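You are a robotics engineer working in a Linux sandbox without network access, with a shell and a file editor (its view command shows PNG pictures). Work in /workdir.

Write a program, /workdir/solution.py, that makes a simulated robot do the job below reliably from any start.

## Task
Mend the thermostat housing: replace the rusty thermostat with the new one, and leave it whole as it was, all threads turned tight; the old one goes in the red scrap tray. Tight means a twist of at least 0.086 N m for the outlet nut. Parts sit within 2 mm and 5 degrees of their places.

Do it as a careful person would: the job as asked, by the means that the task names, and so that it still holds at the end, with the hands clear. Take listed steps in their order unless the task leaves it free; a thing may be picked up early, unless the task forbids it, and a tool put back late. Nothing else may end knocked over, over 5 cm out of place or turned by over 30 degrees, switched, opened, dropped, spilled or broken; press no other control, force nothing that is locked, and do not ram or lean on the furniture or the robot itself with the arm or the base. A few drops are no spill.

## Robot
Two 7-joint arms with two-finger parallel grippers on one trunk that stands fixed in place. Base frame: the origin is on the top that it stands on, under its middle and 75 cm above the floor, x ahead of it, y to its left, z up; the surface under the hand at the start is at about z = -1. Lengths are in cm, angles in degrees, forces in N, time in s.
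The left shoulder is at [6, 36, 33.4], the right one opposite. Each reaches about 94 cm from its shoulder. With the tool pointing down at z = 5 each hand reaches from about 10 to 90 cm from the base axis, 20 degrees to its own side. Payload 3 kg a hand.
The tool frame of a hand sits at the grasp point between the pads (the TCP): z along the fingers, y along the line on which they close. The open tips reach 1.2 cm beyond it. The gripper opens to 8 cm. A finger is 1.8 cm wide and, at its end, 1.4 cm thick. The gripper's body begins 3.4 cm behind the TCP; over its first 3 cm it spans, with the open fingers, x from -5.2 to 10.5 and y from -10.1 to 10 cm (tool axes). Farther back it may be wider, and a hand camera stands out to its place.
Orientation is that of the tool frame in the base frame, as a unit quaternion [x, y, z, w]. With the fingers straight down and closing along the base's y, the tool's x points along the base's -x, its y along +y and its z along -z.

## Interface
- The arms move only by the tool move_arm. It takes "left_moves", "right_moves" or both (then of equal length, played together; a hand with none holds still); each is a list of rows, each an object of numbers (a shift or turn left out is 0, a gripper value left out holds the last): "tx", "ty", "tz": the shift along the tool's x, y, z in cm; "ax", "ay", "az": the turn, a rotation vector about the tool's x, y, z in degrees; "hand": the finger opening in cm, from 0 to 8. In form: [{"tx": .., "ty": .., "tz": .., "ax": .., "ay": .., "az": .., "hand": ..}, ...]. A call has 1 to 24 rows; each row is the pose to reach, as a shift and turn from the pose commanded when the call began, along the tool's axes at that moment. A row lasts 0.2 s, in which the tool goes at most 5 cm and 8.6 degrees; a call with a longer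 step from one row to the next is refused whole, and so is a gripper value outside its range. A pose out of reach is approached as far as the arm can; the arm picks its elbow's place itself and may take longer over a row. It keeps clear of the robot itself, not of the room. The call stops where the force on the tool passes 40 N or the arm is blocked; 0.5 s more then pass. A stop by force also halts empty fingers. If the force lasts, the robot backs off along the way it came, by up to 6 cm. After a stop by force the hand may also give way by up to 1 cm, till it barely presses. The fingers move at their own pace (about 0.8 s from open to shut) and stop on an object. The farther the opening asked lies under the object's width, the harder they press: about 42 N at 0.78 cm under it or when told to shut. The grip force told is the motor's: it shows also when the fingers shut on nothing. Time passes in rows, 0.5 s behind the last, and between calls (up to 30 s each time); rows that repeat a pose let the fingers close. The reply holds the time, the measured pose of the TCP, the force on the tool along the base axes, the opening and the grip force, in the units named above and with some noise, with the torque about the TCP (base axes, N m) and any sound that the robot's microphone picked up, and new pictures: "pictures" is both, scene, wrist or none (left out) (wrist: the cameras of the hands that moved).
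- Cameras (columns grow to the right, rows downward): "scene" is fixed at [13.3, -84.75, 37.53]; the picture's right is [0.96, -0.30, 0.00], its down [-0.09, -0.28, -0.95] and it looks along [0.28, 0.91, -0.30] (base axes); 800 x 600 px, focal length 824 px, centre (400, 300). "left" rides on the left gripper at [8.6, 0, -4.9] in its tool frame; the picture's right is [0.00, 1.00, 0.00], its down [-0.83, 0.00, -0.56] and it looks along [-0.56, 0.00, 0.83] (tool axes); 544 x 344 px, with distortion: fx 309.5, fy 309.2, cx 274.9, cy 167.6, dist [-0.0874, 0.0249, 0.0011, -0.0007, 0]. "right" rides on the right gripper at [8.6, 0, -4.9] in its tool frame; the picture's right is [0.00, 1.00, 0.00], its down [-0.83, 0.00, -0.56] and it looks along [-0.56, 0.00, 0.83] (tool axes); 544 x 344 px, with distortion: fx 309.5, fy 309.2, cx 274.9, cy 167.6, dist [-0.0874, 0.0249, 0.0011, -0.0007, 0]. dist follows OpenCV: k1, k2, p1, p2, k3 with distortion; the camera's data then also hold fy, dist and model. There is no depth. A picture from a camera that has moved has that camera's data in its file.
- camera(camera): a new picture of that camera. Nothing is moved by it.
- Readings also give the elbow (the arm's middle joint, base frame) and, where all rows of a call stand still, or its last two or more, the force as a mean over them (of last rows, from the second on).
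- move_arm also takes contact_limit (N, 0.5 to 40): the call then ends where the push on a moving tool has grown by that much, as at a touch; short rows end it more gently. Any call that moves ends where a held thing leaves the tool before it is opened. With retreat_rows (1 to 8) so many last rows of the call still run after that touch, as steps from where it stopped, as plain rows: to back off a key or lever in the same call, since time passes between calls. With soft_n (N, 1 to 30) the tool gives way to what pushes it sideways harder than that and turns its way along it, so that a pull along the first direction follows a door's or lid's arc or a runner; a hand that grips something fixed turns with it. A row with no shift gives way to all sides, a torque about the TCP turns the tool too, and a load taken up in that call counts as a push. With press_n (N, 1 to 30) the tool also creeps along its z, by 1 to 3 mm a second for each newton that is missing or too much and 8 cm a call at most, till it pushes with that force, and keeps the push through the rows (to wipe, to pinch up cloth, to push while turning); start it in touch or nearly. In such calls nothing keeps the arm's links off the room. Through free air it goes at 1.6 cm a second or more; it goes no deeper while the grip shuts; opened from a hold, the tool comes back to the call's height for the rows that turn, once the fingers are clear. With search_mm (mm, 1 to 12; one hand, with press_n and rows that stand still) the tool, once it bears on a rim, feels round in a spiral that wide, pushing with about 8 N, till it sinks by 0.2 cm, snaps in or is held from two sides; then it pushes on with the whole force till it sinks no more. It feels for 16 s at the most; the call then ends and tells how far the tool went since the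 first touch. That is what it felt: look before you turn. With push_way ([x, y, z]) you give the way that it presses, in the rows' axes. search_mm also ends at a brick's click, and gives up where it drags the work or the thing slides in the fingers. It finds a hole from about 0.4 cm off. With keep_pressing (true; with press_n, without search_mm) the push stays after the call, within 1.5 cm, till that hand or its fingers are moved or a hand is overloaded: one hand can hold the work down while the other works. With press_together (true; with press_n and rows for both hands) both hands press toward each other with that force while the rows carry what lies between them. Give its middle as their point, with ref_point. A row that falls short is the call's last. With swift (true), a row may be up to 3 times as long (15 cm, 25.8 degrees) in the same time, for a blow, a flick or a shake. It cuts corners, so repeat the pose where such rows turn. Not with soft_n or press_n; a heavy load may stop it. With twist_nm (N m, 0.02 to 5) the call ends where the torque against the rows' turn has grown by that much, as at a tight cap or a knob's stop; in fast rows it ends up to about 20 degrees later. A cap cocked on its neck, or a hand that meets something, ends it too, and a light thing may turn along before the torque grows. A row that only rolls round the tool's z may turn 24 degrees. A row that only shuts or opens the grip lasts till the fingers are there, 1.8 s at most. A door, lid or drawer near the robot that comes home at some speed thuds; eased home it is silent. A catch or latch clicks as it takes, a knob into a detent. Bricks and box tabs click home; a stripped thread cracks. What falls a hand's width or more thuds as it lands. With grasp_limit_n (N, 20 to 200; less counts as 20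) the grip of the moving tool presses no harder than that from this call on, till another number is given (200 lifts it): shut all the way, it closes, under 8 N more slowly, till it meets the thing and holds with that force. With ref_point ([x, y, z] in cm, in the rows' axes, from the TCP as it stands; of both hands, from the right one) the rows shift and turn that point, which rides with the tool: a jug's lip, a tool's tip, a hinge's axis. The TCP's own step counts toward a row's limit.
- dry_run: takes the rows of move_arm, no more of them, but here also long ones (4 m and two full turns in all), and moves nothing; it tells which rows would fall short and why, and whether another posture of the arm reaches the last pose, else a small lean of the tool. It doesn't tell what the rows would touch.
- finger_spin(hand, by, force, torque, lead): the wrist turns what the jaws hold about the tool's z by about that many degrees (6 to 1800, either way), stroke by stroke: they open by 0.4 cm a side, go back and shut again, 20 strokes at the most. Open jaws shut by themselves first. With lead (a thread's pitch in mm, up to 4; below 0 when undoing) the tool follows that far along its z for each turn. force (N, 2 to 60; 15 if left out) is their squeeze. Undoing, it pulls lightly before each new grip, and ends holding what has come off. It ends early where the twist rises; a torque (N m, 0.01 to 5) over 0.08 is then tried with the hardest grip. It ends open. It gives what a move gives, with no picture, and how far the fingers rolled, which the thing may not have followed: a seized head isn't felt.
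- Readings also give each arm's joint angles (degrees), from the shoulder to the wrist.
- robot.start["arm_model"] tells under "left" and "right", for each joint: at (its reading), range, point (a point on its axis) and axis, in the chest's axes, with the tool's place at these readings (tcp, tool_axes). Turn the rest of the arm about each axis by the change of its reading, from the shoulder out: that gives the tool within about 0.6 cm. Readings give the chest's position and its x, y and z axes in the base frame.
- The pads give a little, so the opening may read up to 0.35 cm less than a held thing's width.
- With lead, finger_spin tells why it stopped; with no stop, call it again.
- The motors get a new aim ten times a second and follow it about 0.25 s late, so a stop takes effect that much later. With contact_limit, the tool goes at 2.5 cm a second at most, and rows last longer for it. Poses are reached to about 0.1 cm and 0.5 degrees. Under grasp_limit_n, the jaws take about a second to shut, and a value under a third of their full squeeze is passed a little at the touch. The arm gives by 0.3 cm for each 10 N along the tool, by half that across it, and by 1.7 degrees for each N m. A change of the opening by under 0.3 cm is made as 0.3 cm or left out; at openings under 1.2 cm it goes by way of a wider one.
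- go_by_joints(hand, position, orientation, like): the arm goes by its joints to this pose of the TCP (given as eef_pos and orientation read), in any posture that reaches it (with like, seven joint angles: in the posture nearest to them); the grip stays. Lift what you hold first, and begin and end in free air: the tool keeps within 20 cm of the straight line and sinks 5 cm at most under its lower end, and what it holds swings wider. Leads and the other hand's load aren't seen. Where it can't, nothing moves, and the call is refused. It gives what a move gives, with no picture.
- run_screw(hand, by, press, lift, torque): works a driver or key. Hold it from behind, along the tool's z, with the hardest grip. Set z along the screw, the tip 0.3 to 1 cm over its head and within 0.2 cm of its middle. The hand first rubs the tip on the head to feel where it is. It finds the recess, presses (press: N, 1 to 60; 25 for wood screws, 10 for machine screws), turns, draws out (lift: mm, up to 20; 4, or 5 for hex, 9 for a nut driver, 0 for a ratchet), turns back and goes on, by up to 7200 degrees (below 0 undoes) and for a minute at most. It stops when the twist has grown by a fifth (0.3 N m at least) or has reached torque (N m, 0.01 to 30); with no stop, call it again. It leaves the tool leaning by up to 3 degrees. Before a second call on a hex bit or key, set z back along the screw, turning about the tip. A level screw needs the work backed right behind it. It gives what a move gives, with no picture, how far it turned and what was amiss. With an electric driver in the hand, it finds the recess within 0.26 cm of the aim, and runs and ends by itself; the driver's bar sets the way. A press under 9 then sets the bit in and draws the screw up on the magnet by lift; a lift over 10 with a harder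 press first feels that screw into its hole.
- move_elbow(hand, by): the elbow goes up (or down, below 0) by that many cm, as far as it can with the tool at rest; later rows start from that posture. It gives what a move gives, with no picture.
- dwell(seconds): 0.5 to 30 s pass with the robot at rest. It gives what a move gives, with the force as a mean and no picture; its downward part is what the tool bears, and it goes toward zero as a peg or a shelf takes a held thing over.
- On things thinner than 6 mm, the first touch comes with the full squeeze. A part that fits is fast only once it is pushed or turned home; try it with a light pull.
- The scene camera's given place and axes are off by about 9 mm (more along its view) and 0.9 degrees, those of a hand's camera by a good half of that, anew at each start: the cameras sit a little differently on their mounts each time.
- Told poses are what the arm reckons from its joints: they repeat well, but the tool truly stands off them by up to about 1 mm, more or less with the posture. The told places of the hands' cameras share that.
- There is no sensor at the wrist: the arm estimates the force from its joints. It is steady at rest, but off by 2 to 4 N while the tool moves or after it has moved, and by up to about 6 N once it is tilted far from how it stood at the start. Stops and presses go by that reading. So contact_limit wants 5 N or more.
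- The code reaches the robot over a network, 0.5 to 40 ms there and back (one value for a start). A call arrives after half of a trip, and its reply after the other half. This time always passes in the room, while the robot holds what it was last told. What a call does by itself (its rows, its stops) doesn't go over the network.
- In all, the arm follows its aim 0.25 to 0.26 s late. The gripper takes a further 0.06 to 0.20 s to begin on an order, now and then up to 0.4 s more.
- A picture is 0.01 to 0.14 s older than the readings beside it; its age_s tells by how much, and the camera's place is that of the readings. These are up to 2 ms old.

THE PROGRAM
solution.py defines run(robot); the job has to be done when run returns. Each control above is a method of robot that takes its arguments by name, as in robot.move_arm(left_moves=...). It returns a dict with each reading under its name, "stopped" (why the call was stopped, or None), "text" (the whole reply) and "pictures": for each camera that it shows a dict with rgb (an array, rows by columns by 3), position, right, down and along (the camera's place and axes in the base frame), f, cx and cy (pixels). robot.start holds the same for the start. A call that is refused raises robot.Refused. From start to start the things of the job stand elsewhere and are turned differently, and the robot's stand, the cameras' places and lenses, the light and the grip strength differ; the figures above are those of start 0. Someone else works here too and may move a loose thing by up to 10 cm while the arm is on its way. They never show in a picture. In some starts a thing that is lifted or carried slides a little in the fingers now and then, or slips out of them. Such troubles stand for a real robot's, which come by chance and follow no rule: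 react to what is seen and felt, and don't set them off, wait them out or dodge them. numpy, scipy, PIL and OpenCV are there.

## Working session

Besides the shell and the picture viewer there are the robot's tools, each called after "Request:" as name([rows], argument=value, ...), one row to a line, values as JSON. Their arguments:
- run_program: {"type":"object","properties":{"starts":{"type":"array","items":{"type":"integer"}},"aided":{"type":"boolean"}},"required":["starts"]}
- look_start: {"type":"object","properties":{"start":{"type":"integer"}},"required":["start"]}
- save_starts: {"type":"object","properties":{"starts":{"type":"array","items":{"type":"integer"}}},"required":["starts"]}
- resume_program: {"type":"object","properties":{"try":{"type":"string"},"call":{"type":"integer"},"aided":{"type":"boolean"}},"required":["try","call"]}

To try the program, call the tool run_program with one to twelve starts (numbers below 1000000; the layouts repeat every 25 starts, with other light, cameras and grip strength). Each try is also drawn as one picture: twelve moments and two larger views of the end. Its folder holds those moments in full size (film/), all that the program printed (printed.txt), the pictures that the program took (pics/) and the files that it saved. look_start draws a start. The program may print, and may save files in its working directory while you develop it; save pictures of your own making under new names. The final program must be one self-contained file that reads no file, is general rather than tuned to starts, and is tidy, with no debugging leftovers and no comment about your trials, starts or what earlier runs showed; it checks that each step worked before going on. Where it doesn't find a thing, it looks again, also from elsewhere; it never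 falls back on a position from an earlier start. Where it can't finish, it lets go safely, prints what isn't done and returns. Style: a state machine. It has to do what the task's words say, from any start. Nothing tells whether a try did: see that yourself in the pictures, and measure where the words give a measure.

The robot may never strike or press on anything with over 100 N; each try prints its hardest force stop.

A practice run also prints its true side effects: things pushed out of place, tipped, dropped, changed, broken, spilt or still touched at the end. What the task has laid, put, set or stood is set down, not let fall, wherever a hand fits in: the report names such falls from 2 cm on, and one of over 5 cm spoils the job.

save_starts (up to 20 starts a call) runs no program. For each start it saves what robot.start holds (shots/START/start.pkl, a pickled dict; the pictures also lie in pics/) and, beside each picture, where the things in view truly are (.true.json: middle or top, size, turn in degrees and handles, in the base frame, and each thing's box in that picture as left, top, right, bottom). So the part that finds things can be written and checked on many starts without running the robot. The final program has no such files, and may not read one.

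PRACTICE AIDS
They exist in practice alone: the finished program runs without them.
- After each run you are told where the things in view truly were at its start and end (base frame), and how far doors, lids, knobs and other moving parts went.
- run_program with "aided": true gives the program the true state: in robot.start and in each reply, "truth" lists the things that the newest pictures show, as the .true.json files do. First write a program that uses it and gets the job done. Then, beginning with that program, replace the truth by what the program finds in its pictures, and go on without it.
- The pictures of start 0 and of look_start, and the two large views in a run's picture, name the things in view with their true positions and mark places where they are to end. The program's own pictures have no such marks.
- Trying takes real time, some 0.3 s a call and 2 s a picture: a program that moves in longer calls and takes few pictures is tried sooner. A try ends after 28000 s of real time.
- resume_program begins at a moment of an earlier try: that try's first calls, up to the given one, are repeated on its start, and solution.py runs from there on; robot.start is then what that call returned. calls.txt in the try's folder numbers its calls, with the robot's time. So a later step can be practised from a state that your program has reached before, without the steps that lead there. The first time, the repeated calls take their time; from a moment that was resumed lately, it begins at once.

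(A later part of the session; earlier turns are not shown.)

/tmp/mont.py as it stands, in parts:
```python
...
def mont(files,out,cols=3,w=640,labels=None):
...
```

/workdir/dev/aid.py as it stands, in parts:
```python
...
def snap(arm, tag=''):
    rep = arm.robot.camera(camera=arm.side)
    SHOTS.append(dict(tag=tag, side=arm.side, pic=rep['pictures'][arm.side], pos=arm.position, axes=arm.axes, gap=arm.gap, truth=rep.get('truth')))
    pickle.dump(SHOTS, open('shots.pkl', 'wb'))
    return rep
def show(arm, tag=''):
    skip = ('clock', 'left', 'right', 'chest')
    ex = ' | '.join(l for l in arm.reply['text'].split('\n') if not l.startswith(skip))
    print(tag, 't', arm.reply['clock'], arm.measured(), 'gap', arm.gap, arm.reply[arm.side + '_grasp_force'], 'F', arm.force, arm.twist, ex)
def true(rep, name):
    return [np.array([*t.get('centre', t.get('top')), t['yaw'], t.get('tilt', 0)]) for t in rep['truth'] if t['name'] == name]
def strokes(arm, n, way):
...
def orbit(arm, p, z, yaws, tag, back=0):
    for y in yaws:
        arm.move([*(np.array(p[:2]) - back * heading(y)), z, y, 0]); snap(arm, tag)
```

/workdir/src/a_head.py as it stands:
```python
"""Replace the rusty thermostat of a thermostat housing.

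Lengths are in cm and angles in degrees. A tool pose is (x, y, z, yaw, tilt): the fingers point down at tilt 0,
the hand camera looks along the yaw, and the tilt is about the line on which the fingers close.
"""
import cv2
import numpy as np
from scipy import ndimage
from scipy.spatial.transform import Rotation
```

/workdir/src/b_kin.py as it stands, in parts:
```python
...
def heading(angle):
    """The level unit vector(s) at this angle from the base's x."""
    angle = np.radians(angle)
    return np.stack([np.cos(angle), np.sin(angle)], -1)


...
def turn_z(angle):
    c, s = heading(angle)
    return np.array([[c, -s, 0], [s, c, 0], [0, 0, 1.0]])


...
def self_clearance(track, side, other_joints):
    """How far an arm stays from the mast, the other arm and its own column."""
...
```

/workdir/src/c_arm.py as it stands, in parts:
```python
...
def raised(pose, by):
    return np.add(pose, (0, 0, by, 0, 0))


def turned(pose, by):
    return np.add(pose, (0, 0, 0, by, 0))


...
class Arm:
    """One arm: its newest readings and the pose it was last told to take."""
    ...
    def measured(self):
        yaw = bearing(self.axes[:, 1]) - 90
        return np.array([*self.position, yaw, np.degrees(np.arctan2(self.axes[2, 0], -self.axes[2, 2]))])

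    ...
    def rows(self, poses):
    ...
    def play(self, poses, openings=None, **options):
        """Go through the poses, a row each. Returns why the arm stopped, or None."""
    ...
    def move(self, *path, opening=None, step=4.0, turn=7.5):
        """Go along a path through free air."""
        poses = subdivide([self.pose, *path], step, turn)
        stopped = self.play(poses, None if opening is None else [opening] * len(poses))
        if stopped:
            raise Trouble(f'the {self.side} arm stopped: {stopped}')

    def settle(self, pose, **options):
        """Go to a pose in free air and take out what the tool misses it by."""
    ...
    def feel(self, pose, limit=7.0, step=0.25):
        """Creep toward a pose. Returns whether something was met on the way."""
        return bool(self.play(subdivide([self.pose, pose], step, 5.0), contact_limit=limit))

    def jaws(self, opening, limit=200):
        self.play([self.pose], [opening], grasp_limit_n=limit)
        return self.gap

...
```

```bash
cd /workdir && cat dev/aid.py && echo ------- && cat dev/e7.py && echo ------- && cat dev/e8.py && echo ---- && cat /tmp/feas.py; ls runs; cat mont.py
```

```text
import pickle, time
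np.set_printoptions(precision=2, suppress=True, linewidth=200)
SHOTS = []
def snap(arm, tag=''):
    rep = arm.robot.camera(camera=arm.side)
    SHOTS.append(dict(tag=tag, side=arm.side, pic=rep['pictures'][arm.side], pos=arm.position, axes=arm.axes, gap=arm.gap, truth=rep.get('truth')))
    pickle.dump(SHOTS, open('shots.pkl', 'wb'))
    return rep
def show(arm, tag=''):
    skip = ('clock', 'left', 'right', 'chest')
    ex = ' | '.join(l for l in arm.reply['text'].split('\n') if not l.startswith(skip))
    print(tag, 't', arm.reply['clock'], arm.measured(), 'gap', arm.gap, arm.reply[arm.side + '_grasp_force'], 'F', arm.force, arm.twist, ex)
def true(rep, name):
    return [np.array([*t.get('centre', t.get('top')), t['yaw'], t.get('tilt', 0)]) for t in rep['truth'] if t['name'] == name]
def strokes(arm, n, way):
    lead = 0.125 / 6
    while n > 0:
        m = min(3, n); n -= m
        poses, op = [], []
        p = arm.pose
        for j in range(m):
            for i in (0, 1, 2, 3): poses.append(p + [0, 0, way * lead * i / 3, way * 20 * i, 0]); op.append(1.1)
            p = raised(p, way * lead)
            for i in (3, 2, 1, 0): poses.append(turned(p, way * 20 * i)); op.append(1.85)
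        if arm.play(poses, op): show(arm, 'STOP')
def orbit(arm, p, z, yaws, tag, back=0):
    for y in yaws:
        arm.move([*(np.array(p[:2]) - back * heading(y)), z, y, 0]); snap(arm, tag)
-------
def run(robot):
    L, R = Arm(robot, 'left'), Arm(robot, 'right')
    for a in (L, R): a.move([*a.pose[:2], 40, *a.pose[3:]])
    print(R.take_posture([-80, 5, 0, 105, 0, 70, 0])); show(R)
    print(L.take_posture([60, -22, 0, 135, 0, 67, 0])); show(L)
    nuts = true(robot.start, 'outlet nut'); c = np.mean(nuts, 0)[:2]; z0 = -1.0
    new = true(robot.start, 'new thermostat')[0]
    L.move([*c, 16, -60, 0])
    orbit(L, c, 12.5, (-20, -80, -140, -200, -255), 'whole')
    spots = [(31, -17), (31, 3), (27, -20)]
    for n, y0, spot in zip(nuts, (-176, -56, -116), spots):
        L.move([*L.pose[:2], 13, *L.pose[3:]], [*n[:2], 13, y0 - 30, 0], opening=2.1)
        n = min(true(L.reply, 'outlet nut'), key=lambda t: np.linalg.norm(t[:2] - n[:2]))
        L.settle(np.array([*n[:2], 9.2, y0 - 30, 0])); snap(L, 'overnut')
        L.feel([*n[:2], 7.75, y0 - 30, 0]); show(L, 'at nut'); snap(L, 'atnut')
        strokes(L, 30, 1)
        for k in range(10):
            L.jaws(0); p = L.pose
            L.play([raised(p, 0.1), raised(p, 0.2), raised(p, 0.3), raised(p, 0.3)]); show(L, 'pull %d' % (30 + 2 * k))
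            t = min(true(L.reply, 'outlet nut'), key=lambda t: np.linalg.norm(t[:2] - n[:2])); hs = true(L.reply, 'thermostat housing')[0]
            print('   ', t, hs); snap(L, 'pull')
            if hs[4] == 0 and hs[2] < 3.25 and t[2] > 7.6: break
            L.move(p, step=0.15); L.jaws(1.85); strokes(L, 2, 1)
        L.move(raised(L.pose, 1.5), step=0.5); snap(L, 'heldnut')
        L.move([*L.pose[:2], 12.5, *L.pose[3:]], [*spot, 12.5, -45 if spot[1] < 0 else -135, 0])
        L.move([*spot, z0 + 2.3, *L.pose[3:]]); snap(L, 'heldnut')
        print(L.feel([*spot, z0 + 1.0, *L.pose[3:]], step=0.1)); show(L, 'down')
        L.jaws(3.0); snap(L, 'tablenut'); L.move(raised(L.pose, 3)); snap(L, 'tablenut')
        print(true(L.reply, 'outlet nut'))
    L.move([*L.pose[:2], 13, *L.pose[3:]], opening=8)
    orbit(L, c, 12.5, (-20, -80, -140, -200), 'nonuts')
    L.move([*c, 12.5, -116, 0], opening=5)
    L.feel([*c, 9.0, -116, 0], step=0.5); snap(L, 'atoutlet'); L.jaws(0); show(L, 'outlet')
    L.move(raised(L.pose, 4.0), step=0.5); show(L, 'lifted'); snap(L, 'heldoutlet')
    print(true(L.reply, 'water outlet'), true(L.reply, 'thermostat housing'))
    L.move([33, -30, 13.0, -90, 0]); L.move([33, -30, 4.6, -90, 0]); snap(L, 'heldoutlet')
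    print(L.feel([33, -30, 3.2, -90, 0], step=0.1)); show(L, 'down'); L.jaws(6)
    L.move(raised(L.pose, 4), opening=8); snap(L, 'tableoutlet')
    orbit(L, (33, -30), 8, (-40, -130), 'tableoutlet')
    L.move(raised(L.pose, 4))
    orbit(L, new, 6, (-130, -70, -10), 'new')
    L.move(raised(L.pose, 6))
    orbit(L, c, 10, (-20, -80, -140, -200), 'open')
    L.move([*c, 10, -116, 0], opening=3.6)
    print(L.feel([*c, 5.9, -116, 0], step=0.4)); snap(L, 'atold'); L.jaws(0); show(L, 'old')
    L.move(raised(L.pose, 7.0), step=0.7); show(L, 'lifted'); snap(L, 'heldold')
    print(true(L.reply, 'rusty thermostat'), true(L.reply, 'thermostat housing'))
    L.move([18.5, 8, 13, -100, 0]); L.move([18.5, 8, 5, -100, 0]); snap(L, 'heldold')
    print(L.feel([18.5, 8, 3.3, -100, 0], step=0.1)); show(L, 'down'); L.jaws(5)
    L.move(raised(L.pose, 4)); snap(L, 'tray'); L.move(raised(L.pose, 5), opening=8); snap(L, 'tray')
    orbit(L, c, 10, (-20, -80, -140, -200), 'empty')
-------
def run(robot):
    L = Arm(robot, 'left'); z0 = -1.0; R = Arm(robot, 'right'); print(R.take_posture([-125, 5, 0, 105, 0, 70, 0])); show(L); print(L.joints)
    def centre():
        hs = true(L.reply, 'thermostat housing')[0]
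        return hs[:2] + (turn_z(hs[3] + 86) @ [0.6, 0.47, 0])[:2], hs[3]
    L.move([22, -12, 12, -70, 0]); L.reply = dict(L.reply, truth=snap(L, 'open')['truth'])
    c, hy = centre(); print(c, hy, true(L.reply, 'rusty thermostat'))
    c = np.array([21.36, -6.17])
    orbit(L, c, 10, (-20, -80, -140, -200), 'open')
    L.move([*c, 10, -114, 0], opening=3.6)
    print(L.feel([*c, 5.9, -114, 0], step=0.4)); snap(L, 'atold'); L.jaws(0); show(L, 'old')
    L.move(raised(L.pose, 7.0), step=0.7); show(L, 'lifted'); snap(L, 'heldold')
    print(true(L.reply, 'rusty thermostat'), true(L.reply, 'thermostat housing'))
    L.move([18.5, 8, 13, -90, 0]); L.move([18.5, 8, 5, -90, 0]); snap(L, 'heldold')
    print(L.feel([18.5, 8, 3.3, -90, 0], step=0.1)); show(L, 'down'); L.jaws(5)
    L.move(raised(L.pose, 4)); snap(L, 'tray'); L.move(raised(L.pose, 5), opening=8); snap(L, 'tray')
    print(true(L.reply, 'rusty thermostat'))
    orbit(L, c, 10, (-20, -80, -140, -200), 'empty')
    L.move([*c, 12, -90, 0], [22.6, -26.7, 12, -90, 0], [22.6, -26.7, 6, -90, 0], opening=3.6); snap(L, 'new')
    print(L.feel([22.6, -26.7, 3.7, -90, 0], step=0.4)); snap(L, 'atnew'); L.jaws(0); show(L, 'new')
    L.move([22.6, -26.7, 13, -90, 0], [*c, 13, -114, 0]); snap(L, 'heldnew')
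    L.settle(np.array([*c, 9.5, -114, 0])); snap(L, 'heldnew')
    print(L.feel([*c, 5.0, -114, 0], step=0.2)); show(L, 'seated'); snap(L, 'heldnew'); L.jaws(3.6)
    L.move(raised(L.pose, 4), opening=3.6); snap(L, 'fitted'); print(true(L.reply, 'new thermostat'), true(L.reply, 'thermostat housing'))
    L.move([*c, 13, -90, 0], [33, -30, 13, -90, 0], [33, -30, 8, -90, 0], opening=5); snap(L, 'tableoutlet')
    L.feel([33, -30, 3.8, -90, 0], step=0.5); L.jaws(0); show(L, 'outlet')
    L.move([33, -30, 13, -90, 0]); L.settle(np.array([21.24, -6.21, 12.6, -115.8, 0])); snap(L, 'heldoutlet')
    print(true(L.reply, 'water outlet'))
    print(L.feel([21.24, -6.21, 8.3, -115.8, 0], step=0.2)); show(L, 'seated'); L.jaws(5); snap(L, 'atoutlet')
    print(true(L.reply, 'water outlet'), true(L.reply, 'thermostat housing'))
    L.move(raised(L.pose, 4), [27.05, -20, 13, -105, 0], [27.05, -20, 3, -105, 0]); L.jaws(2.4); snap(L, 'tablenut')
    L.feel([27.05, -20, 0.55, -105, 0]); L.jaws(0); show(L, 'nut')
    L.move([27.05, -20, 12.5, -105, 0])
    n = c + 5 * heading(hy + 90 + 120)
    L.move([*n, 12.5, -24, 0]); L.settle(np.array([*n, 9.4, -24, 0])); snap(L, 'heldnut')
    nut = lambda: (min(true(L.reply, 'outlet nut'), key=lambda t: np.linalg.norm(t[:2] - n[:2])), true(L.reply, 'thermostat housing')[0])
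    print(n, nut())
    print(L.feel([*n, 7.9, -24, 0], step=0.06, limit=6)); show(L, 'on stud'); print(nut()); snap(L, 'onstud')
    L.move(raised(L.pose, 0.05))
    for k in range(11):
        strokes(L, 3, -1); show(L, str(3 * k + 3)); print('   ', nut())
        if k % 2 == 0: snap(L, 'screw')
----
import json,time,sys
exec(open('/workdir/src/a_head.py').read()+open('/workdir/src/b_kin.py').read())
np.set_printoptions(precision=1,suppress=True,linewidth=200)
def lin(ws,n): return np.concatenate([np.linspace(a,b,k+1)[1:] for a,b,k in zip(ws[:-1],ws[1:],n)])
q,s=roll_out([51.2,-20.3,-22.8,135.9,-8.6,63.3,33.6],lin(np.array([[45.69,16.17,34.94,0,0],[21.3,-6.2,32,-72,0]]),[10])[None],'left'); print(q[0,-1],s.max(),'obs 77.5 -16.4  -7.3 138.1  -2.3  58.   -0.2')
L=json.load(open('/workdir/dev/layouts.json'))
park=np.array([float(sys.argv[1]),5,0,105,0,70,0])
print(link_frames(park,'right')[7])
for k,l in L.items():
    out=''
    for name,p,z in (('neck',l['c'],9.5),('new',l['new'],3.5),('tray',l['tray'] and l['tray'][:2],4)):
        if not p: continue
        out+=f' | {name} {p}'
        for side,sg in SIDES.items():
            hub=np.array([26,0,20,-sg*60,0.])
            q0=roll_out([60,0,0,145,0,35,0],np.tile(hub,(1,5,1)),side)[0][0,-1]
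            c=np.array([[*p,z,-sg*y,t] for y in range(-50,270,15) for t in (0,15,-15,30,-30,42,-42)],float)
            paths=np.array([lin([hub,[26,0,20,*g[3:]],g+[0,0,4,0,0],g],[12,8,1]) for g in c])
            q,short=roll_out(q0,paths,side)
            cl,_=self_clearance(q[:,11:],side,park)
            lim=np.minimum(q-JOINT_LOW,JOINT_HIGH-q).min((1,2))
            m=np.minimum(cl.min(1),lim/2)-10*(short.max(1)>0.3)
            sc=np.minimum(m,4)-abs(c[:,4])/20
            b=sc.argmax()
            out+=f' {side[0]} {m[b]:.1f}@{c[b,3]:.0f}/{c[b,4]:.0f}'
    print(k,out)
004_start7
005_start0
006_start0
007_start0
008_start0
009_start0
010_start2
011_start0
012_start0
013_start0
import sys,cv2,numpy as np
def mont(files,out,cols=3,w=640,labels=None):
    ims=[]
    for i,f in enumerate(files):
        im=cv2.imread(f) if isinstance(f,str) else f
        h=int(im.shape[0]*w/im.shape[1])
        im=cv2.resize(im,(w,h),interpolation=cv2.INTER_AREA if w<im.shape[1] else cv2.INTER_CUBIC)
        cv2.putText(im,str(labels[i] if labels else (f[-28:] if isinstance(f,str) else i)),(5,18),0,0.55,(0,255,255),1)
        ims.append(im)
    H=max(i.shape[0] for i in ims)
    ims=[np.pad(i,((0,H-i.shape[0]),(0,0),(0,0))) for i in ims]
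    while len(ims)%cols: ims.append(np.zeros_like(ims[0]))
    cv2.imwrite(out,np.vstack([np.hstack(ims[i:i+cols]) for i in range(0,len(ims),cols)]))
if __name__=='__main__':
    mont(sys.argv[4:],sys.argv[1],int(sys.argv[2]),int(sys.argv[3]))
```

```bash
cd /workdir && cat runs/013_start0/printed.txt | tail -30; tail -8 runs/013_start0/calls.txt | cut -c1-600; ls runs/013_start0 runs/013_start0/film
```

```text
True
 t 466.4 [  42.66  -22.65    9.99 -102.5     0.23] gap 7.96 0.0 F [-1.2 -1.3  2.2] 0.06 
[ 59.1  41.6  -1.3  92.6   1.1  46.  -45.1]
[21.38 -6.11] -84.0 [array([ 21.4,  -6.2,   3.3, -84. ,   0. ])]
False
old t 486.8 [  21.38   -6.22    5.91 -114.08    0.  ] gap 1.98 41.7 F [0.6 0.7 0.6] 0.05 
lifted t 489.3 [  21.39   -6.12   12.89 -114.08    0.  ] gap 1.98 42.1 F [0.7 0.2 0.9] -0.01 
[array([ 21.4,  -6.1,  10.3, -84. ,   0. ])] [array([ 20.8,  -6.7,   3.2, -84. ,   0. ])]
True
down t 494.6 [ 18.52   7.89   4.11 -90.    -0.24] gap 1.98 42.3 F [0.2 0.7 1.3] 0.01 stopped in row 13 (left hand): the force on the tool changed by as much as was asked; the commanded pose now lies on the row's line, as far along as the tool got
[array([ 18.6,   7.9,   1.5, -60. ,   0. ])]
Traceback (most recent call last):
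  File "solution.py", line 326, in run
    L.move([*c, 12, -90, 0], [22.6, -26.7, 12, -90, 0], [22.6, -26.7, 6, -90, 0], opening=3.6); snap(L, 'new')
    ~~~~~~^^^^^^^^^^^^^^^^^^^^^^^^^^^^^^^^^^^^^^^^^^^^^^^^^^^^^^^^^^^^^^^^^^^^^^^^^^^^^^^^^^^^
  File "solution.py", line 242, in move
    raise Trouble(f'the {self.side} arm stopped: {stopped}')
<run_path>.Trouble: the left arm stopped: fell short
238 500.4 s camera
239 502.6 s move_arm
240 502.6 s camera
241 504.7 s move_arm
242 504.7 s camera
243 506.8 s move_arm
244 506.8 s camera
245 511.8 s move_arm
runs/013_start0:
calls.txt
film
film.png
pics
printed.txt
shots.pkl
solution.py

runs/013_start0/film:
00_465s.png
01_465s.png
02_465s.png
03_489s.png
04_489s.png
05_489s.png
06_489s.png
07_489s.png
08_489s.png
09_512s.png
10_512s.png
11_512s.png
```

```bash
cd /workdir && cat > dev/e9.py <<'EOF'
def run(robot):
    L = Arm(robot, 'left'); z0 = -1.0; R = Arm(robot, 'right'); show(L); print(L.joints, R.joints)
    c = np.array([21.36, -6.17])
    def go(*p, **k):
        try: L.move(*p, **k)
        except Trouble as e: print('TROUBLE', e, L.reply['text'])
        show(L); print('   ', L.joints, self_clearance(L.joints, 'left', R.joints)[0])
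    go([22, -12, 12, -70, 0])
    go([*c, 12, -200, 0])
    go([*c, 12, -90, 0])
    for p in ([22.6, -26.7, 12, -90, 0], [22.6, -26.7, 6, -90, 0]):
        print(robot.dry_run(left_moves=L.rows(np.array([p])))['text'])
        go(p)
    robot.camera(camera='scene')
EOF
cat src/a_head.py src/b_kin.py src/c_arm.py dev/aid.py dev/e9.py > solution.py
```

```text
(no output)
```

Request:
resume_program(try="011_start0", call=210, aided=true)

```text
start 0: the program ran to its end; ended at 478 s after 8 calls; force stops 0; side effects: none; picture: runs/014_start0/film.png
truly, at the start (base frame, cm): thermostat housing middle [20.7, -6.7, 3.2], turned -86.0 degrees; new thermostat middle [22.6, -26.7, 1.1], turned 70.0 degrees; water outlet middle [22.5, -6.2, 7.2], turned -86.0 degrees; outlet nut middle [26.3, -5.9, 6.8], turned -86.0 degrees; outlet nut middle [18.5, -2.1, 6.8], turned -86.0 degrees; outlet nut middle [19.1, -10.7, 6.8], turned -86.0 degrees; scrap top [17.3, 9.8, -0.6], turned -78.0 degrees; leaflet middle [49.9, -9.6, 12.3], turned -67.0 degrees
truly, at the end (base frame, cm): thermostat housing middle [20.8, -6.6, 3.2], turned -84.0 degrees; new thermostat middle [22.6, -26.7, 1.1], turned 70.0 degrees; water outlet middle [34.1, -29.2, 2.0], turned -58.0 degrees; outlet nut middle [30.9, -17.0, -0.4], turned 165.0 degrees; outlet nut middle [31.1, 3.0, -0.4], turned -46.0 degrees; outlet nut middle [27.1, -20.0, -0.4], turned 104.0 degrees; rusty thermostat middle [21.4, -6.2, 3.3], turned -84.0 degrees; leaflet middle [50.1, -9.9, 12.3], turned -67.0 degrees; red scrap tray middle [17.3, 9.8, 0.5], turned -78.0 degrees
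 t 466.4 [  42.66  -22.65    9.99 -102.5     0.23] gap 7.96 0.0 F [-1.2 -1.3  2.2] 0.06 
[ 59.1  41.6  -1.3  92.6   1.1  46.  -45.1] [-79.    5.   -0.9 104.9   0.2  70.3   0.1]
 t 468.1 [ 21.99 -11.98  12.   -69.8   -0.32] gap 7.96 0.0 F [ 0.3 -0.9  0.5] 0.03 
    [ 77.4  14.1  -5.6 136.7   2.7  29.   -0.1] 10.132875909778083
 t 472.2 [  21.36   -6.12   11.93 -200.15    0.02] gap 7.96 0.1 F [ 0.  -0.5  0.3] 0.11 
    [  55.4    7.3   13.9  147.5   -4.    25.4 -127.4] 8.602219011789426
 t 475.8 [ 21.4   -6.21  11.97 -89.68  -0.08] gap 7.96 0.0 F [ 1.  -0.5  0.5] 0.1 
    [ 69.5   7.1   0.4 147.4  -0.3  25.4 -19.5] 8.255275837529439
every row is in reach
 t 477.6 [ 22.6  -26.76  12.06 -89.84   0.08] gap 7.96 0.0 F [ 0.3 -0.3  2.1] -0.01 
    [ 74.3  32.9   1.  104.5  -1.   42.7 -14. ] 1.674139821070015
left hand would fall short: row 1 (row 1: the arm would meet the robot's body; short by 4.7 cm and 0.0 degrees; no clear posture reaches the last pose from here; it does with the tool turned by [0.0, 15.0, 0.0] degrees about the base axes)
TROUBLE the left arm stopped: fell short clock: 478.3
left_eef_pos: [22.69, -26.75, 10.77]
left_orientation: [0.706, 0.708, 0.0, 0.001]
left_wrist_force: [0.9, -0.4, 1.6]
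left_ft_torque: [-0.03, 0.25, 0.11]
left_finger_gap: 7.96
left_grasp_force: 0.1
left_joint angles: [74.1, 34.2, 1.1, 104.6, -1.1, 41.1, -14.0]
left_elbow: [12.61, 12.31, 54.91]
left hand out of reach, approached as far as the arm can: row 1 (row 1: the arm would meet the robot's body; short by 1.7 cm and 0.0 degrees)
right_eef_pos: [16.29, -93.74, 38.06]
right_orientation: [0.643, 0.766, 0.002, -0.001]
right_wrist_force: [1.7, 0.5, -1.0]
right_ft_torque: [-0.13, 0.18, 0.13]
right_finger_gap: 8.0
right_grasp_force: 0.1
right_joint angles: [-79.0, 5.0, -1.0, 104.9, 0.2, 70.3, 0.1]
right_elbow: [8.0, -46.81, 64.21]
left joints allow a turn about the tool's z of: [120.0, 0.0]
chest position: [-0.01, -0.01, 33.41]
chest axes: [[1.0, 0.0, 0.0], [0.0, 1.0, 0.0], [0.0, 0.0, 1.0]]
 t 478.3 [ 22.69 -26.75  10.77 -89.84  -0.08] gap 7.96 0.1 F [ 0.9 -0.4  1.6] 0.11 
    [ 74.1  34.2   1.1 104.6  -1.1  41.1 -14. ] 1.9418628596701053
```

```bash
cd /workdir && cat > dev/e8.py <<'EOF'
def run(robot):
    L = Arm(robot, 'left'); z0 = -1.0; R = Arm(robot, 'right')
    def centre():
        hs = true(L.reply, 'thermostat housing')[0]
        return hs[:2] + (turn_z(hs[3] + 86) @ [0.6, 0.47, 0])[:2], hs[3]
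    L.move([22, -12, 12, -70, 0]); L.reply = dict(L.reply, truth=snap(L, 'open')['truth'])
    c, hy = centre(); print(c, hy, true(L.reply, 'rusty thermostat'))
    c = np.array([21.36, -6.17])
    L.move([*c, 10, -114, 0], opening=3.6)
    print(L.feel([*c, 5.9, -114, 0], step=0.4)); L.jaws(0); show(L, 'old')
    L.move(raised(L.pose, 7.0), step=0.7); show(L, 'lifted')
    L.move([18.5, 8, 13, -90, 0]); L.move([18.5, 8, 5, -90, 0])
    print(L.feel([18.5, 8, 3.3, -90, 0], step=0.1)); show(L, 'down'); L.jaws(5)
    L.move(raised(L.pose, 8))
    L.move([*c, 12, -160, 0], [22.6, -26.7, 12, -160, 0], [22.6, -26.7, 6, -160, 0], opening=3.6); snap(L, 'new')
    print(L.feel([22.6, -26.7, 3.7, -160, 0], step=0.4)); snap(L, 'atnew'); L.jaws(0); show(L, 'new')
    L.move([22.6, -26.7, 13, -160, 0], [*c, 13, -114, 0]); snap(L, 'heldnew')
    L.settle(np.array([*(c + [0.1, 0]), 9.5, -114, 0])); snap(L, 'heldnew')
    print(L.feel([*(c + [0.1, 0]), 5.0, -114, 0], step=0.2)); show(L, 'seated'); snap(L, 'heldnew'); L.jaws(3.6)
    L.move(raised(L.pose, 4), opening=3.6); snap(L, 'fitted'); print(true(L.reply, 'new thermostat'), true(L.reply, 'thermostat housing'))
    orbit(L, c, 10, (-20, -80, -140, -200), 'fitted')
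    L.move([*c, 13, -90, 0], [33, -30, 13, -90, 0], [33, -30, 8, -90, 0], opening=5); snap(L, 'tableoutlet')
    L.feel([33, -30, 3.8, -90, 0], step=0.5); L.jaws(0); show(L, 'outlet')
    L.move([33, -30, 13, -90, 0]); L.settle(np.array([21.24, -6.21, 12.6, -115.8, 0])); snap(L, 'heldoutlet')
    print(true(L.reply, 'water outlet'))
    print(L.feel([21.24, -6.21, 8.3, -115.8, 0], step=0.2)); show(L, 'seated'); L.jaws(5); snap(L, 'atoutlet')
    print(true(L.reply, 'water outlet'), true(L.reply, 'thermostat housing'))
    L.move(raised(L.pose, 4), [27.05, -20, 13, -105, 0], [27.05, -20, 3, -105, 0]); L.jaws(2.4); snap(L, 'tablenut')
    L.feel([27.05, -20, 0.55, -105, 0]); L.jaws(0); show(L, 'nut')
    L.move([27.05, -20, 12.5, -105, 0])
    c, hy = centre()
    n = c + 5 * heading(hy + 90 + 120)
    L.move([*n, 12.5, -24, 0]); L.settle(np.array([*n, 9.4, -24, 0])); snap(L, 'heldnut')
    nut = lambda: (min(true(L.reply, 'outlet nut'), key=lambda t: np.linalg.norm(t[:2] - n[:2])), true(L.reply, 'thermostat housing')[0])
    print(n, nut())
    print(L.feel([*n, 7.9, -24, 0], step=0.06, limit=6)); show(L, 'on stud'); print(nut()); snap(L, 'onstud')
    L.move(raised(L.pose, 0.05))
    for k in range(11):
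        strokes(L, 3, -1); show(L, str(3 * k + 3)); print('   ', nut())
        if k % 2 == 0: snap(L, 'screw')
EOF
cat src/a_head.py src/b_kin.py src/c_arm.py dev/aid.py dev/e8.py > solution.py
```

```text
(no output)
```

Request:
resume_program(try="011_start0", call=210, aided=true)

```text
start 0: the program ran to its end; ended at 632 s after 74 calls; force stops 0; side effects: none; picture: runs/015_start0/film.png
truly, at the start (base frame, cm): thermostat housing middle [20.7, -6.7, 3.2], turned -86.0 degrees; new thermostat middle [22.6, -26.7, 1.1], turned 70.0 degrees; water outlet middle [22.5, -6.2, 7.2], turned -86.0 degrees; outlet nut middle [26.3, -5.9, 6.8], turned -86.0 degrees; outlet nut middle [18.5, -2.1, 6.8], turned -86.0 degrees; outlet nut middle [19.1, -10.7, 6.8], turned -86.0 degrees; scrap top [17.3, 9.8, -0.6], turned -78.0 degrees; leaflet middle [49.9, -9.6, 12.3], turned -67.0 degrees
truly, at the end (base frame, cm): thermostat housing middle [20.8, -6.7, 3.2], turned -84.0 degrees; water outlet middle [22.6, -6.0, 7.2], turned -84.0 degrees; outlet nut middle [30.9, -17.0, -0.4], turned 165.0 degrees; outlet nut middle [31.1, 3.0, -0.4], turned -46.0 degrees; outlet nut middle [18.5, -2.1, 6.9], turned 11.0 degrees; rusty thermostat middle [18.6, 7.9, 1.5], turned -61.0 degrees; scrap top [17.3, 9.8, -0.6], turned -78.0 degrees; red scrap tray middle [17.3, 9.8, 0.5], turned -78.0 degrees; leaflet middle [50.1, -9.9, 12.3], turned -67.0 degrees
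[  26.96  -19.98    0.44 -105.27    0.32] gap 1.24 42.2 F [-0.3 -0.3  1.1] 0.15 
[18.44 -2.06] (array([  18.5,   -2.1,    8.5, -174. ,    0. ]), array([ 20.8,  -6.6,   3.2, -84. ,   0. ]))
True
on stud t 545.0 [ 18.47  -1.99   8.41 -23.9    0.09] gap 1.24 41.9 F [-0.7 -0.4  2.4] 0.14 stopped in row 18 (left hand): the force on the tool changed by as much as was asked; the commanded pose now lies on the row's line, as far along as the tool got
(array([  18.5,   -2. ,    7.5, -174. ,    0. ]), array([ 20.8,  -6.6,   3.2, -84. ,   0. ]))
3 t 553.0 [ 18.48  -2.06   8.35 -23.32  -0.14] gap 1.86 0.0 F [ 0.6 -0.9  1.8] 0.1 
    (array([18.5, -2.1,  7.5, 22. ,  0. ]), array([ 20.8,  -6.6,   3.2, -84. ,   0. ]))
6 t 560.7 [ 18.44  -2.07   8.32 -23.54  -0.25] gap 1.86 0.0 F [ 0.4 -0.9  1.8] 0.02 
    (array([  18.5,   -2. ,    7.4, -160. ,    0. ]), array([ 20.8,  -6.6,   3.2, -84. ,   0. ]))
9 t 568.5 [ 18.44  -2.09   8.25 -23.54  -0.09] gap 1.86 0.0 F [ 0.5 -0.6  2.1] -0.06 
    (array([18.5, -2.1,  7.4, 11. ,  0. ]), array([ 20.8,  -6.6,   3.2, -84. ,   0. ]))
12 t 576.6 [ 18.49  -2.11   8.22 -23.65   0.02] gap 1.86 0.1 F [-0.9 -0.8  1.1] -0.02 
    (array([  18.5,   -2. ,    7.3, -174. ,    0. ]), array([ 20.8,  -6.6,   3.2, -84. ,   0. ]))
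15 t 584.9 [ 18.45  -2.05   8.13 -23.32  -0.22] gap 1.86 0.1 F [ 0.5 -1.4  0.4] 0.04 
    (array([18.5, -2. ,  7.2,  7. ,  0. ]), array([ 20.8,  -6.6,   3.2, -84. ,   0. ]))
18 t 592.8 [ 18.5   -2.05   8.06 -23.65  -0.11] gap 1.86 0.0 F [1.3 0.1 0.7] 0.08 
    (array([  18.5,   -2.1,    7.2, -173. ,    0. ]), array([ 20.8,  -6.6,   3.2, -84. ,   0. ]))
21 t 600.5 [ 18.47  -2.07   7.98 -23.65  -0.11] gap 1.86 0.0 F [-0.2  0.1  1.2] 0.01 
    (array([18.5, -2.1,  7.1,  9. ,  0. ]), array([ 20.8,  -6.6,   3.2, -84. ,   0. ]))
24 t 608.7 [ 18.47  -2.04   7.93 -23.54  -0.22] gap 1.86 0.0 F [ 0.6 -1.1  1.9] 0.11 
    (array([  18.5,   -2.1,    7. , -171. ,    0. ]), array([ 20.8,  -6.6,   3.2, -84. ,   0. ]))
27 t 616.6 [ 18.44  -2.07   7.88 -23.54  -0.02] gap 1.86 0.0 F [-0.4 -0.5  0.8] -0.02 
    (array([18.5, -2.1,  7. ,  9. ,  0. ]), array([ 20.8,  -6.6,   3.2, -84. ,   0. ]))
30 t 624.5 [ 18.49  -2.02   7.81 -23.54  -0.14] gap 1.86 0.2 F [ 1.2 -0.2  1.6] 0.0 
    (array([  18.5,   -2. ,    6.9, -173. ,    0. ]), array([ 20.8,  -6.6,   3.2, -85. ,   0. ]))
33 t 632.2 [ 18.45  -2.07   7.78 -23.43  -0.02] gap 1.86 0.0 F [-0.2 -0.6  0.7] 0.06 
    (array([18.5, -2.1,  6.9, 11. ,  0. ]), array([ 20.8,  -6.7,   3.2, -84. ,   0. ]))
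```

```bash
cd /workdir && head -32 runs/015_start0/printed.txt | cut -c1-330; tail -12 runs/015_start0/calls.txt; cat > /tmp/v.py <<'EOF'
import pickle,sys,cv2
sys.path.insert(0,'/workdir')
from mont import mont
S=pickle.load(open(f'/workdir/runs/{sys.argv[1]}/shots.pkl','rb'))
idx=[int(i) for i in sys.argv[4:]] or range(len(S))
print([(i,s['tag']) for i,s in enumerate(S)])
mont([S[i]['pic']['rgb'][...,::-1].copy() for i in idx],'/workdir/view/m.png',int(sys.argv[2]),int(sys.argv[3]),[f"{i} {S[i]['tag']}" for i in idx])
EOF
python3 /tmp/v.py 015_start0 4 480 0 1 2 3 4 5 6 7 11 12 13 14 15 16 17 20
```

```text
[21.38 -6.11] -84.0 [array([ 21.4,  -6.2,   3.3, -84. ,   0. ])]
False
old t 473.7 [  21.35   -6.2     5.88 -113.67   -0.28] gap 1.98 42.0 F [ 0.8 -1.4  1.5] 0.15 
lifted t 476.2 [  21.39   -6.14   12.84 -113.67   -0.32] gap 1.98 41.6 F [ 1.  -1.1  0.3] -0.02 
True
down t 481.3 [ 18.51   7.94   4.09 -90.    -0.24] gap 1.98 42.4 F [ 0.4 -0.7  0.6] 0.06 stopped in row 12 (left hand): the force on the tool changed by as much as was asked; the commanded pose now lies on the row's line, as far along as the tool got
False
new t 490.4 [  22.64  -26.66    3.64 -159.96   -0.11] gap 1.96 42.0 F [ 0.8 -0.2  2.2] 0.11 
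True
seated t 498.8 [  21.43   -6.21    6.24 -113.99    0.  ] gap 1.96 42.3 F [-0.1 -1.3  2. ] 0.09 stopped in row 19 (left hand): the force on the tool changed by as much as was asked; the commanded pose now lies on the row's line, as far along as the tool got
[array([ 21.4,  -6.1,   3.3, 117. ,   0. ])] [array([ 20.8,  -6.6,   3.2, -84. ,   0. ])]
outlet t 519.4 [ 32.96 -29.99   3.86 -89.84  -0.08] gap 3.26 41.9 F [ 0.2 -0.5  1.1] 0.14 
[array([ 22.6,  -6. ,  10.8, -84. ,   0. ])]
True
seated t 527.3 [  21.25   -6.25    9.11 -115.58   -0.12] gap 3.26 41.9 F [ 0.9 -0.9  2.7] 0.01 stopped in row 21 (left hand): the force on the tool changed by as much as was asked; the commanded pose now lies on the row's line, as far along as the tool got
[array([ 22.6,  -6. ,   7.2, -84. ,   0. ])] [array([ 20.8,  -6.6,   3.2, -84. ,   0. ])]
nut t 535.4 [  26.96  -19.98    0.44 -105.27    0.32] gap 1.24 42.2 F [-0.3 -0.3  1.1] 0.15 
[18.44 -2.06] (array([  18.5,   -2.1,    8.5, -174. ,    0. ]), array([ 20.8,  -6.6,   3.2, -84. ,   0. ]))
True
on stud t 545.0 [ 18.47  -1.99   8.41 -23.9    0.09] gap 1.24 41.9 F [-0.7 -0.4  2.4] 0.14 stopped in row 18 (left hand): the force on the tool changed by as much as was asked; the commanded pose now lies on the row's line, as far along as the tool got
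(array([  18.5,   -2. ,    7.5, -174. ,    0. ]), array([ 20.8,  -6.6,   3.2, -84. ,   0. ]))
3 t 553.0 [ 18.48  -2.06   8.35 -23.32  -0.14] gap 1.86 0.0 F [ 0.6 -0.9  1.8] 0.1 
    (array([18.5, -2.1,  7.5, 22. ,  0. ]), array([ 20.8,  -6.6,   3.2, -84. ,   0. ]))
6 t 560.7 [ 18.44  -2.07   8.32 -23.54  -0.25] gap 1.86 0.0 F [ 0.4 -0.9  1.8] 0.02 
    (array([  18.5,   -2. ,    7.4, -160. ,    0. ]), array([ 20.8,  -6.6,   3.2, -84. ,   0. ]))
9 t 568.5 [ 18.44  -2.09   8.25 -23.54  -0.09] gap 1.86 0.0 F [ 0.5 -0.6  2.1] -0.06 
    (array([18.5, -2.1,  7.4, 11. ,  0. ]), array([ 20.8,  -6.6,   3.2, -84. ,   0. ]))
12 t 576.6 [ 18.49  -2.11   8.22 -23.65   0.02] gap 1.86 0.1 F [-0.9 -0.8  1.1] -0.02 
    (array([  18.5,   -2. ,    7.3, -174. ,    0. ]), array([ 20.8,  -6.6,   3.2, -84. ,   0. ]))
15 t 584.9 [ 18.45  -2.05   8.13 -23.32  -0.22] gap 1.86 0.1 F [ 0.5 -1.4  0.4] 0.04 
    (array([18.5, -2. ,  7.2,  7. ,  0. ]), array([ 20.8,  -6.6,   3.2, -84. ,   0. ]))
18 t 592.8 [ 18.5   -2.05   8.06 -23.65  -0.11] gap 1.86 0.0 F [1.3 0.1 0.7] 0.08 
273 576.6 s move_arm
274 584.9 s move_arm
275 584.9 s camera
276 592.8 s move_arm
277 600.5 s move_arm
278 600.6 s camera
279 608.7 s move_arm
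280 616.6 s move_arm
281 616.6 s camera
282 624.5 s move_arm
283 632.2 s move_arm
284 632.2 s camera
[(0, 'open'), (1, 'new'), (2, 'atnew'), (3, 'heldnew'), (4, 'heldnew'), (5, 'heldnew'), (6, 'fitted'), (7, 'fitted'), (8, 'fitted'), (9, 'fitted'), (10, 'fitted'), (11, 'tableoutlet'), (12, 'heldoutlet'), (13, 'atoutlet'), (14, 'tablenut'), (15, 'heldnut'), (16, 'onstud'), (17, 'screw'), (18, 'screw'), (19, 'screw'), (20, 'screw'), (21, 'screw'), (22, 'screw')]
```

View /workdir/view/m.png

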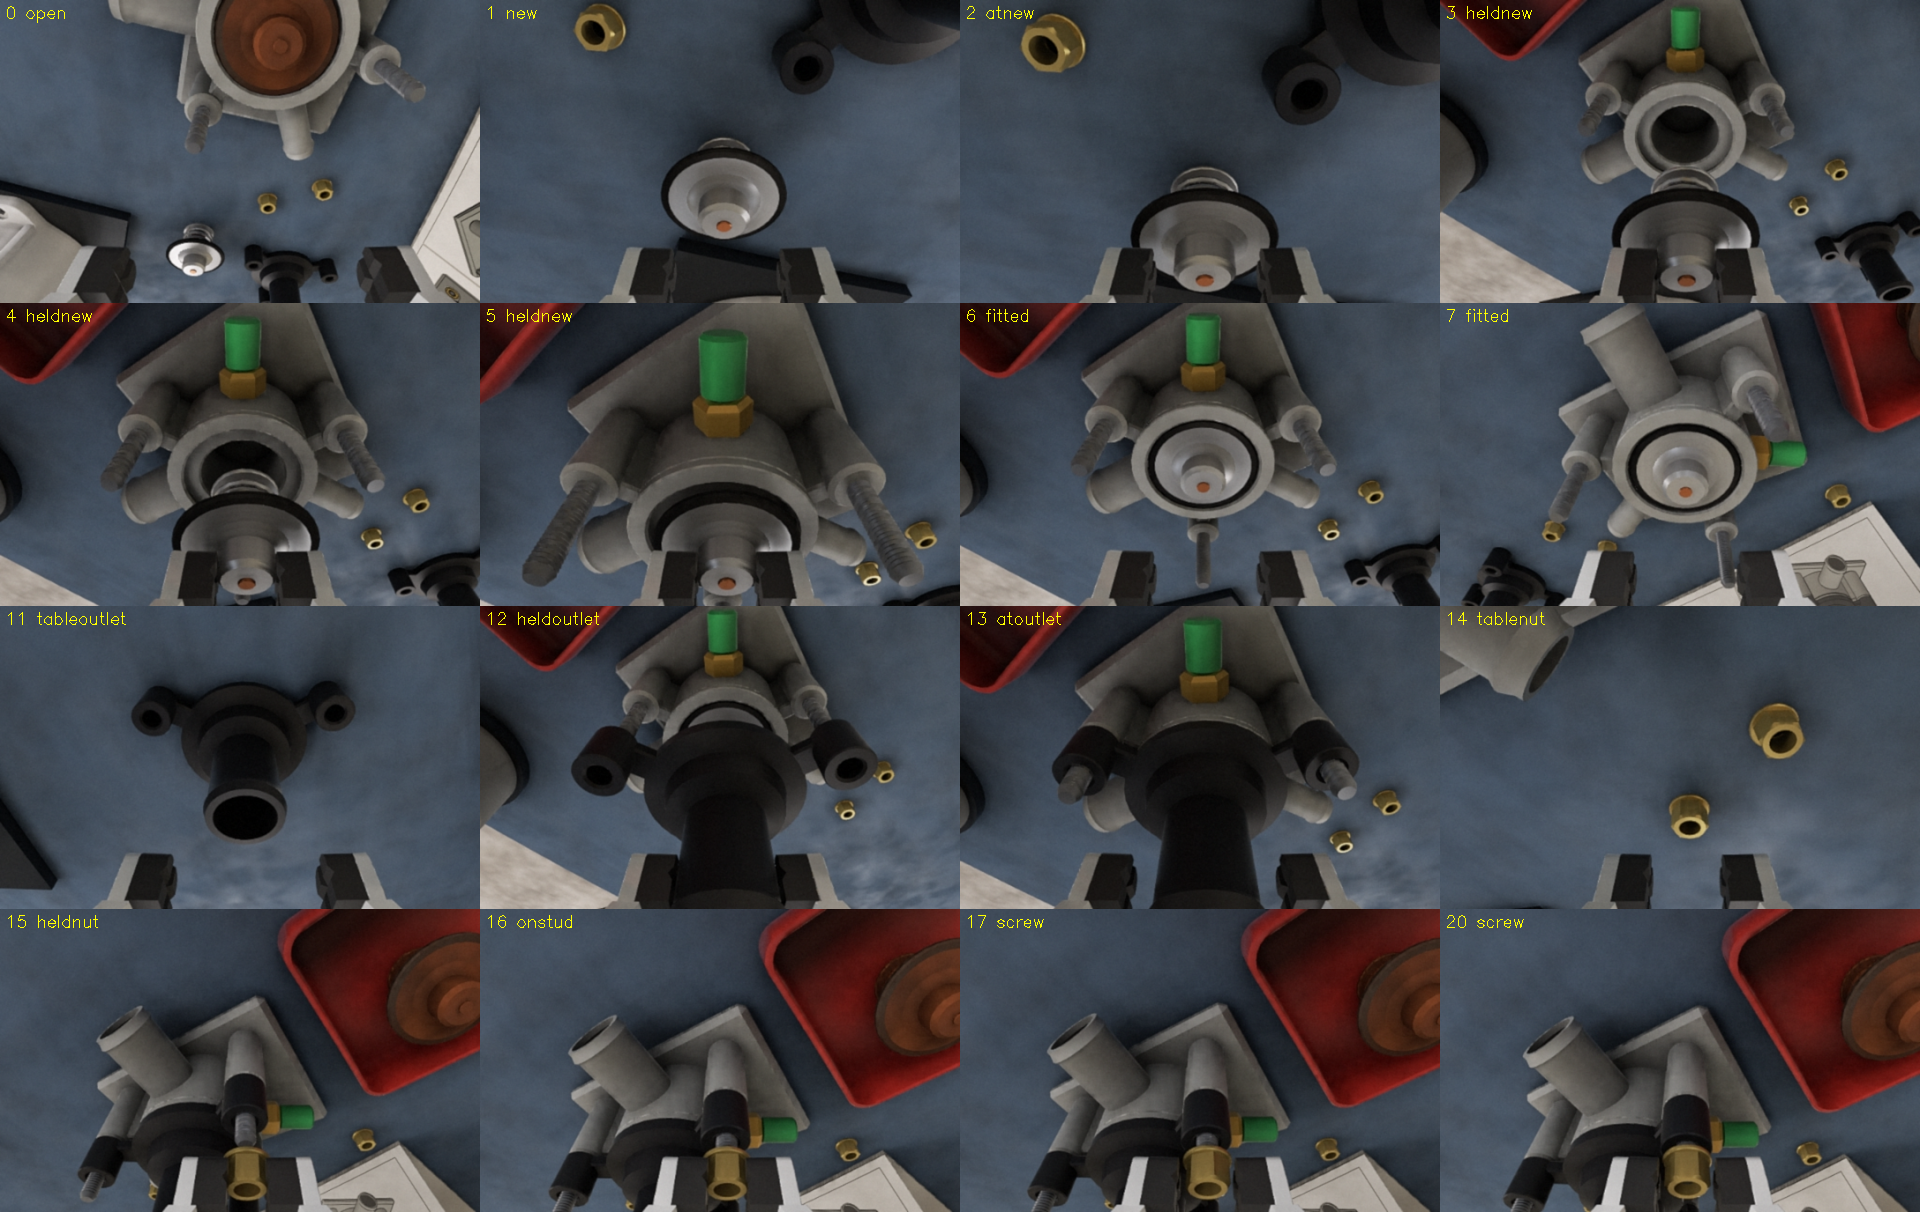

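```bash
cd /workdir && cat > dev/e10.py <<'EOF'
def run(robot):
    L = Arm(robot, 'left'); n = np.array([18.47, -2.06])
    nut = lambda: (min(true(L.reply, 'outlet nut'), key=lambda t: np.linalg.norm(t[:2] - n[:2])), true(L.reply, 'thermostat housing')[0])
    p = np.array([*n, 7.78, -24, 0]); L.move(p); snap(L, 'tight')
    done = False
    for k in range(9):
        L.jaws(1.1); q = raised(p, -0.45); L.move(q, step=0.15); show(L, 'pressed')
        for i in range(1, 7):
            L.play([turned(q, -10 * i)]); print(k, i, L.measured(), L.force, L.twist, *nut(), L.reply['text'].count('sound'))
            if nut()[1][3] < -88: done = True; break
        if done: break
        L.play([turned(p, -60), turned(p, -60), turned(p, -40), turned(p, -20), p], [1.1, 1.85, 1.85, 1.85, 1.85])
    snap(L, 'tight')
    for j in range(8):
        L.play([turned(L.pose, -1)]); print('pressed', L.measured(), L.force, L.twist, *nut())
    L.move(raised(L.pose, 0.45), step=0.15)
    for j in range(10):
        L.play([turned(L.pose, -1)]); print('free', L.measured(), L.force, L.twist, *nut())
    L.move(raised(L.pose, -1.0), step=0.15)
    for j in range(12):
        L.play([turned(L.pose, -3)]); show(L, 'hard'); print('     ', *nut())
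    L.move(raised(L.pose, 1.0), step=0.15); L.jaws(1.85)
    for j in range(10):
        L.play([turned(L.pose, 1)]); print('open', L.measured(), L.force, L.twist, *nut())
EOF
cat src/a_head.py src/b_kin.py src/c_arm.py dev/aid.py dev/e10.py > solution.py
```

```text
(no output)
```

Request:
resume_program(try="015_start0", call=283, aided=true)

```text
start 0: the program ran to its end; ended at 748 s after 128 calls; force stops 0; side effects: none; picture: runs/016_start0/film.png
truly, at the start (base frame, cm): thermostat housing middle [20.7, -6.7, 3.2], turned -86.0 degrees; new thermostat middle [22.6, -26.7, 1.1], turned 70.0 degrees; water outlet middle [22.5, -6.2, 7.2], turned -86.0 degrees; outlet nut middle [26.3, -5.9, 6.8], turned -86.0 degrees; outlet nut middle [18.5, -2.1, 6.8], turned -86.0 degrees; outlet nut middle [19.1, -10.7, 6.8], turned -86.0 degrees; scrap top [17.3, 9.8, -0.6], turned -78.0 degrees; leaflet middle [49.9, -9.6, 12.3], turned -67.0 degrees
truly, at the end (base frame, cm): thermostat housing middle [21.0, -6.1, 3.2], turned -81.0 degrees; water outlet middle [22.8, -5.4, 7.2], turned -81.0 degrees; outlet nut middle [30.9, -17.0, -0.4], turned 165.0 degrees; outlet nut middle [31.1, 3.0, -0.4], turned -46.0 degrees; outlet nut middle [18.5, -1.7, 6.8], turned -179.0 degrees; rusty thermostat middle [18.6, 7.9, 1.5], turned -61.0 degrees; scrap top [17.3, 9.8, -0.6], turned -78.0 degrees; red scrap tray middle [17.3, 9.8, 0.5], turned -78.0 degrees; leaflet middle [50.1, -9.9, 12.3], turned -67.0 degrees
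21.   -6.2   3.2 -81.    0. ]
hard t 733.5 [ 18.49  -2.06   7.58 -60.26  -0.26] gap 1.76 0.0 F [-5.   0.1 11.4] 0.08 
      [  18.4   -1.7    6.8 -179.     0. ] [ 21.   -6.2   3.2 -81.    0. ]
hard t 734.2 [ 18.56  -2.08   7.41 -63.34  -0.06] gap 1.82 0.3 F [-0.9 -0.3  8. ] 0.07 
      [  18.4   -1.7    6.8 -179.     0. ] [ 21.   -6.2   3.2 -81.    0. ]
hard t 734.9 [ 18.57  -2.12   7.42 -66.43   0.  ] gap 1.8 0.0 F [ 1.9 -1.6  7.8] 0.03 
      [  18.4   -1.7    6.8 -179.     0. ] [ 21.   -6.2   3.2 -81.    0. ]
hard t 735.6 [ 18.56  -2.16   7.42 -69.32   0.  ] gap 1.82 0.3 F [ 0.3 -2.7  7.9] 0.13 
      [  18.4   -1.7    6.8 -179.     0. ] [ 21.   -6.2   3.2 -81.    0. ]
hard t 736.3 [ 18.57  -2.14   7.43 -72.18  -0.09] gap 1.84 0.8 F [-1.4 -3.2  6.6] 0.1 
      [  18.4   -1.7    6.8 -179.     0. ] [ 21.   -6.2   3.2 -81.    0. ]
hard t 737.1 [ 18.54  -2.17   7.42 -75.62  -0.18] gap 1.8 0.4 F [ 0.  -1.5  5.8] 0.11 
      [  18.4   -1.7    6.8 -179.     0. ] [ 21.   -6.2   3.2 -81.    0. ]
hard t 737.9 [ 18.56  -2.13   7.41 -78.55   0.25] gap 1.84 1.6 F [-2.7 -2.   6.8] 0.09 
      [  18.5   -1.7    6.8 -179.     0. ] [ 21.   -6.1   3.2 -81.    0. ]
open [ 18.57  -2.03   8.3  -77.66   0.25] [ 0.2 -0.9  0.7] -0.04 [  18.5   -1.7    6.8 -179.     0. ] [ 21.   -6.1   3.2 -81.    0. ]
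open [ 18.58  -2.03   8.29 -76.68   0.32] [-0.6 -0.8  1.5] -0.01 [  18.5   -1.7    6.8 -179.     0. ] [ 21.   -6.1   3.2 -81.    0. ]
open [ 18.58  -2.03   8.29 -75.71   0.32] [ 1.2 -0.2  1.4] -0.08 [  18.5   -1.7    6.8 -179.     0. ] [ 21.   -6.1   3.2 -81.    0. ]
open [ 18.58  -2.03   8.28 -74.31   0.32] [1.1 0.  1.7] -0.03 [  18.5   -1.7    6.8 -179.     0. ] [ 21.   -6.1   3.2 -81.    0. ]
open [ 18.58  -2.03   8.28 -73.49   0.32] [-0.3 -0.6  0.4] -0.02 [  18.5   -1.7    6.8 -179.     0. ] [ 21.   -6.1   3.2 -81.    0. ]
open [ 18.58  -2.04   8.28 -72.5    0.32] [-0.3 -0.3  0.5] 0.15 [  18.5   -1.7    6.8 -179.     0. ] [ 21.   -6.1   3.2 -81.    0. ]
open [ 18.57  -2.04   8.27 -71.45   0.32] [ 0.  -0.6  0.8] 0.15 [  18.5   -1.7    6.8 -179.     0. ] [ 21.   -6.1   3.2 -81.    0. ]
open [ 18.58  -2.04   8.27 -70.72   0.25] [ 0.5 -2.2  0.5] 0.15 [  18.5   -1.7    6.8 -179.     0. ] [ 21.   -6.1   3.2 -81.    0. ]
open [ 18.57  -2.04   8.27 -69.64   0.32] [ 1.7 -2.   1.1] 0.01 [  18.5   -1.7    6.8 -179.     0. ] [ 21.   -6.1   3.2 -81.    0. ]
open [ 18.57  -2.04   8.26 -68.65   0.25] [ 1.5 -1.6  1.7] 0.03 [  18.5   -1.7    6.8 -179.     0. ] [ 21.   -6.1   3.2 -81.    0. ]
```

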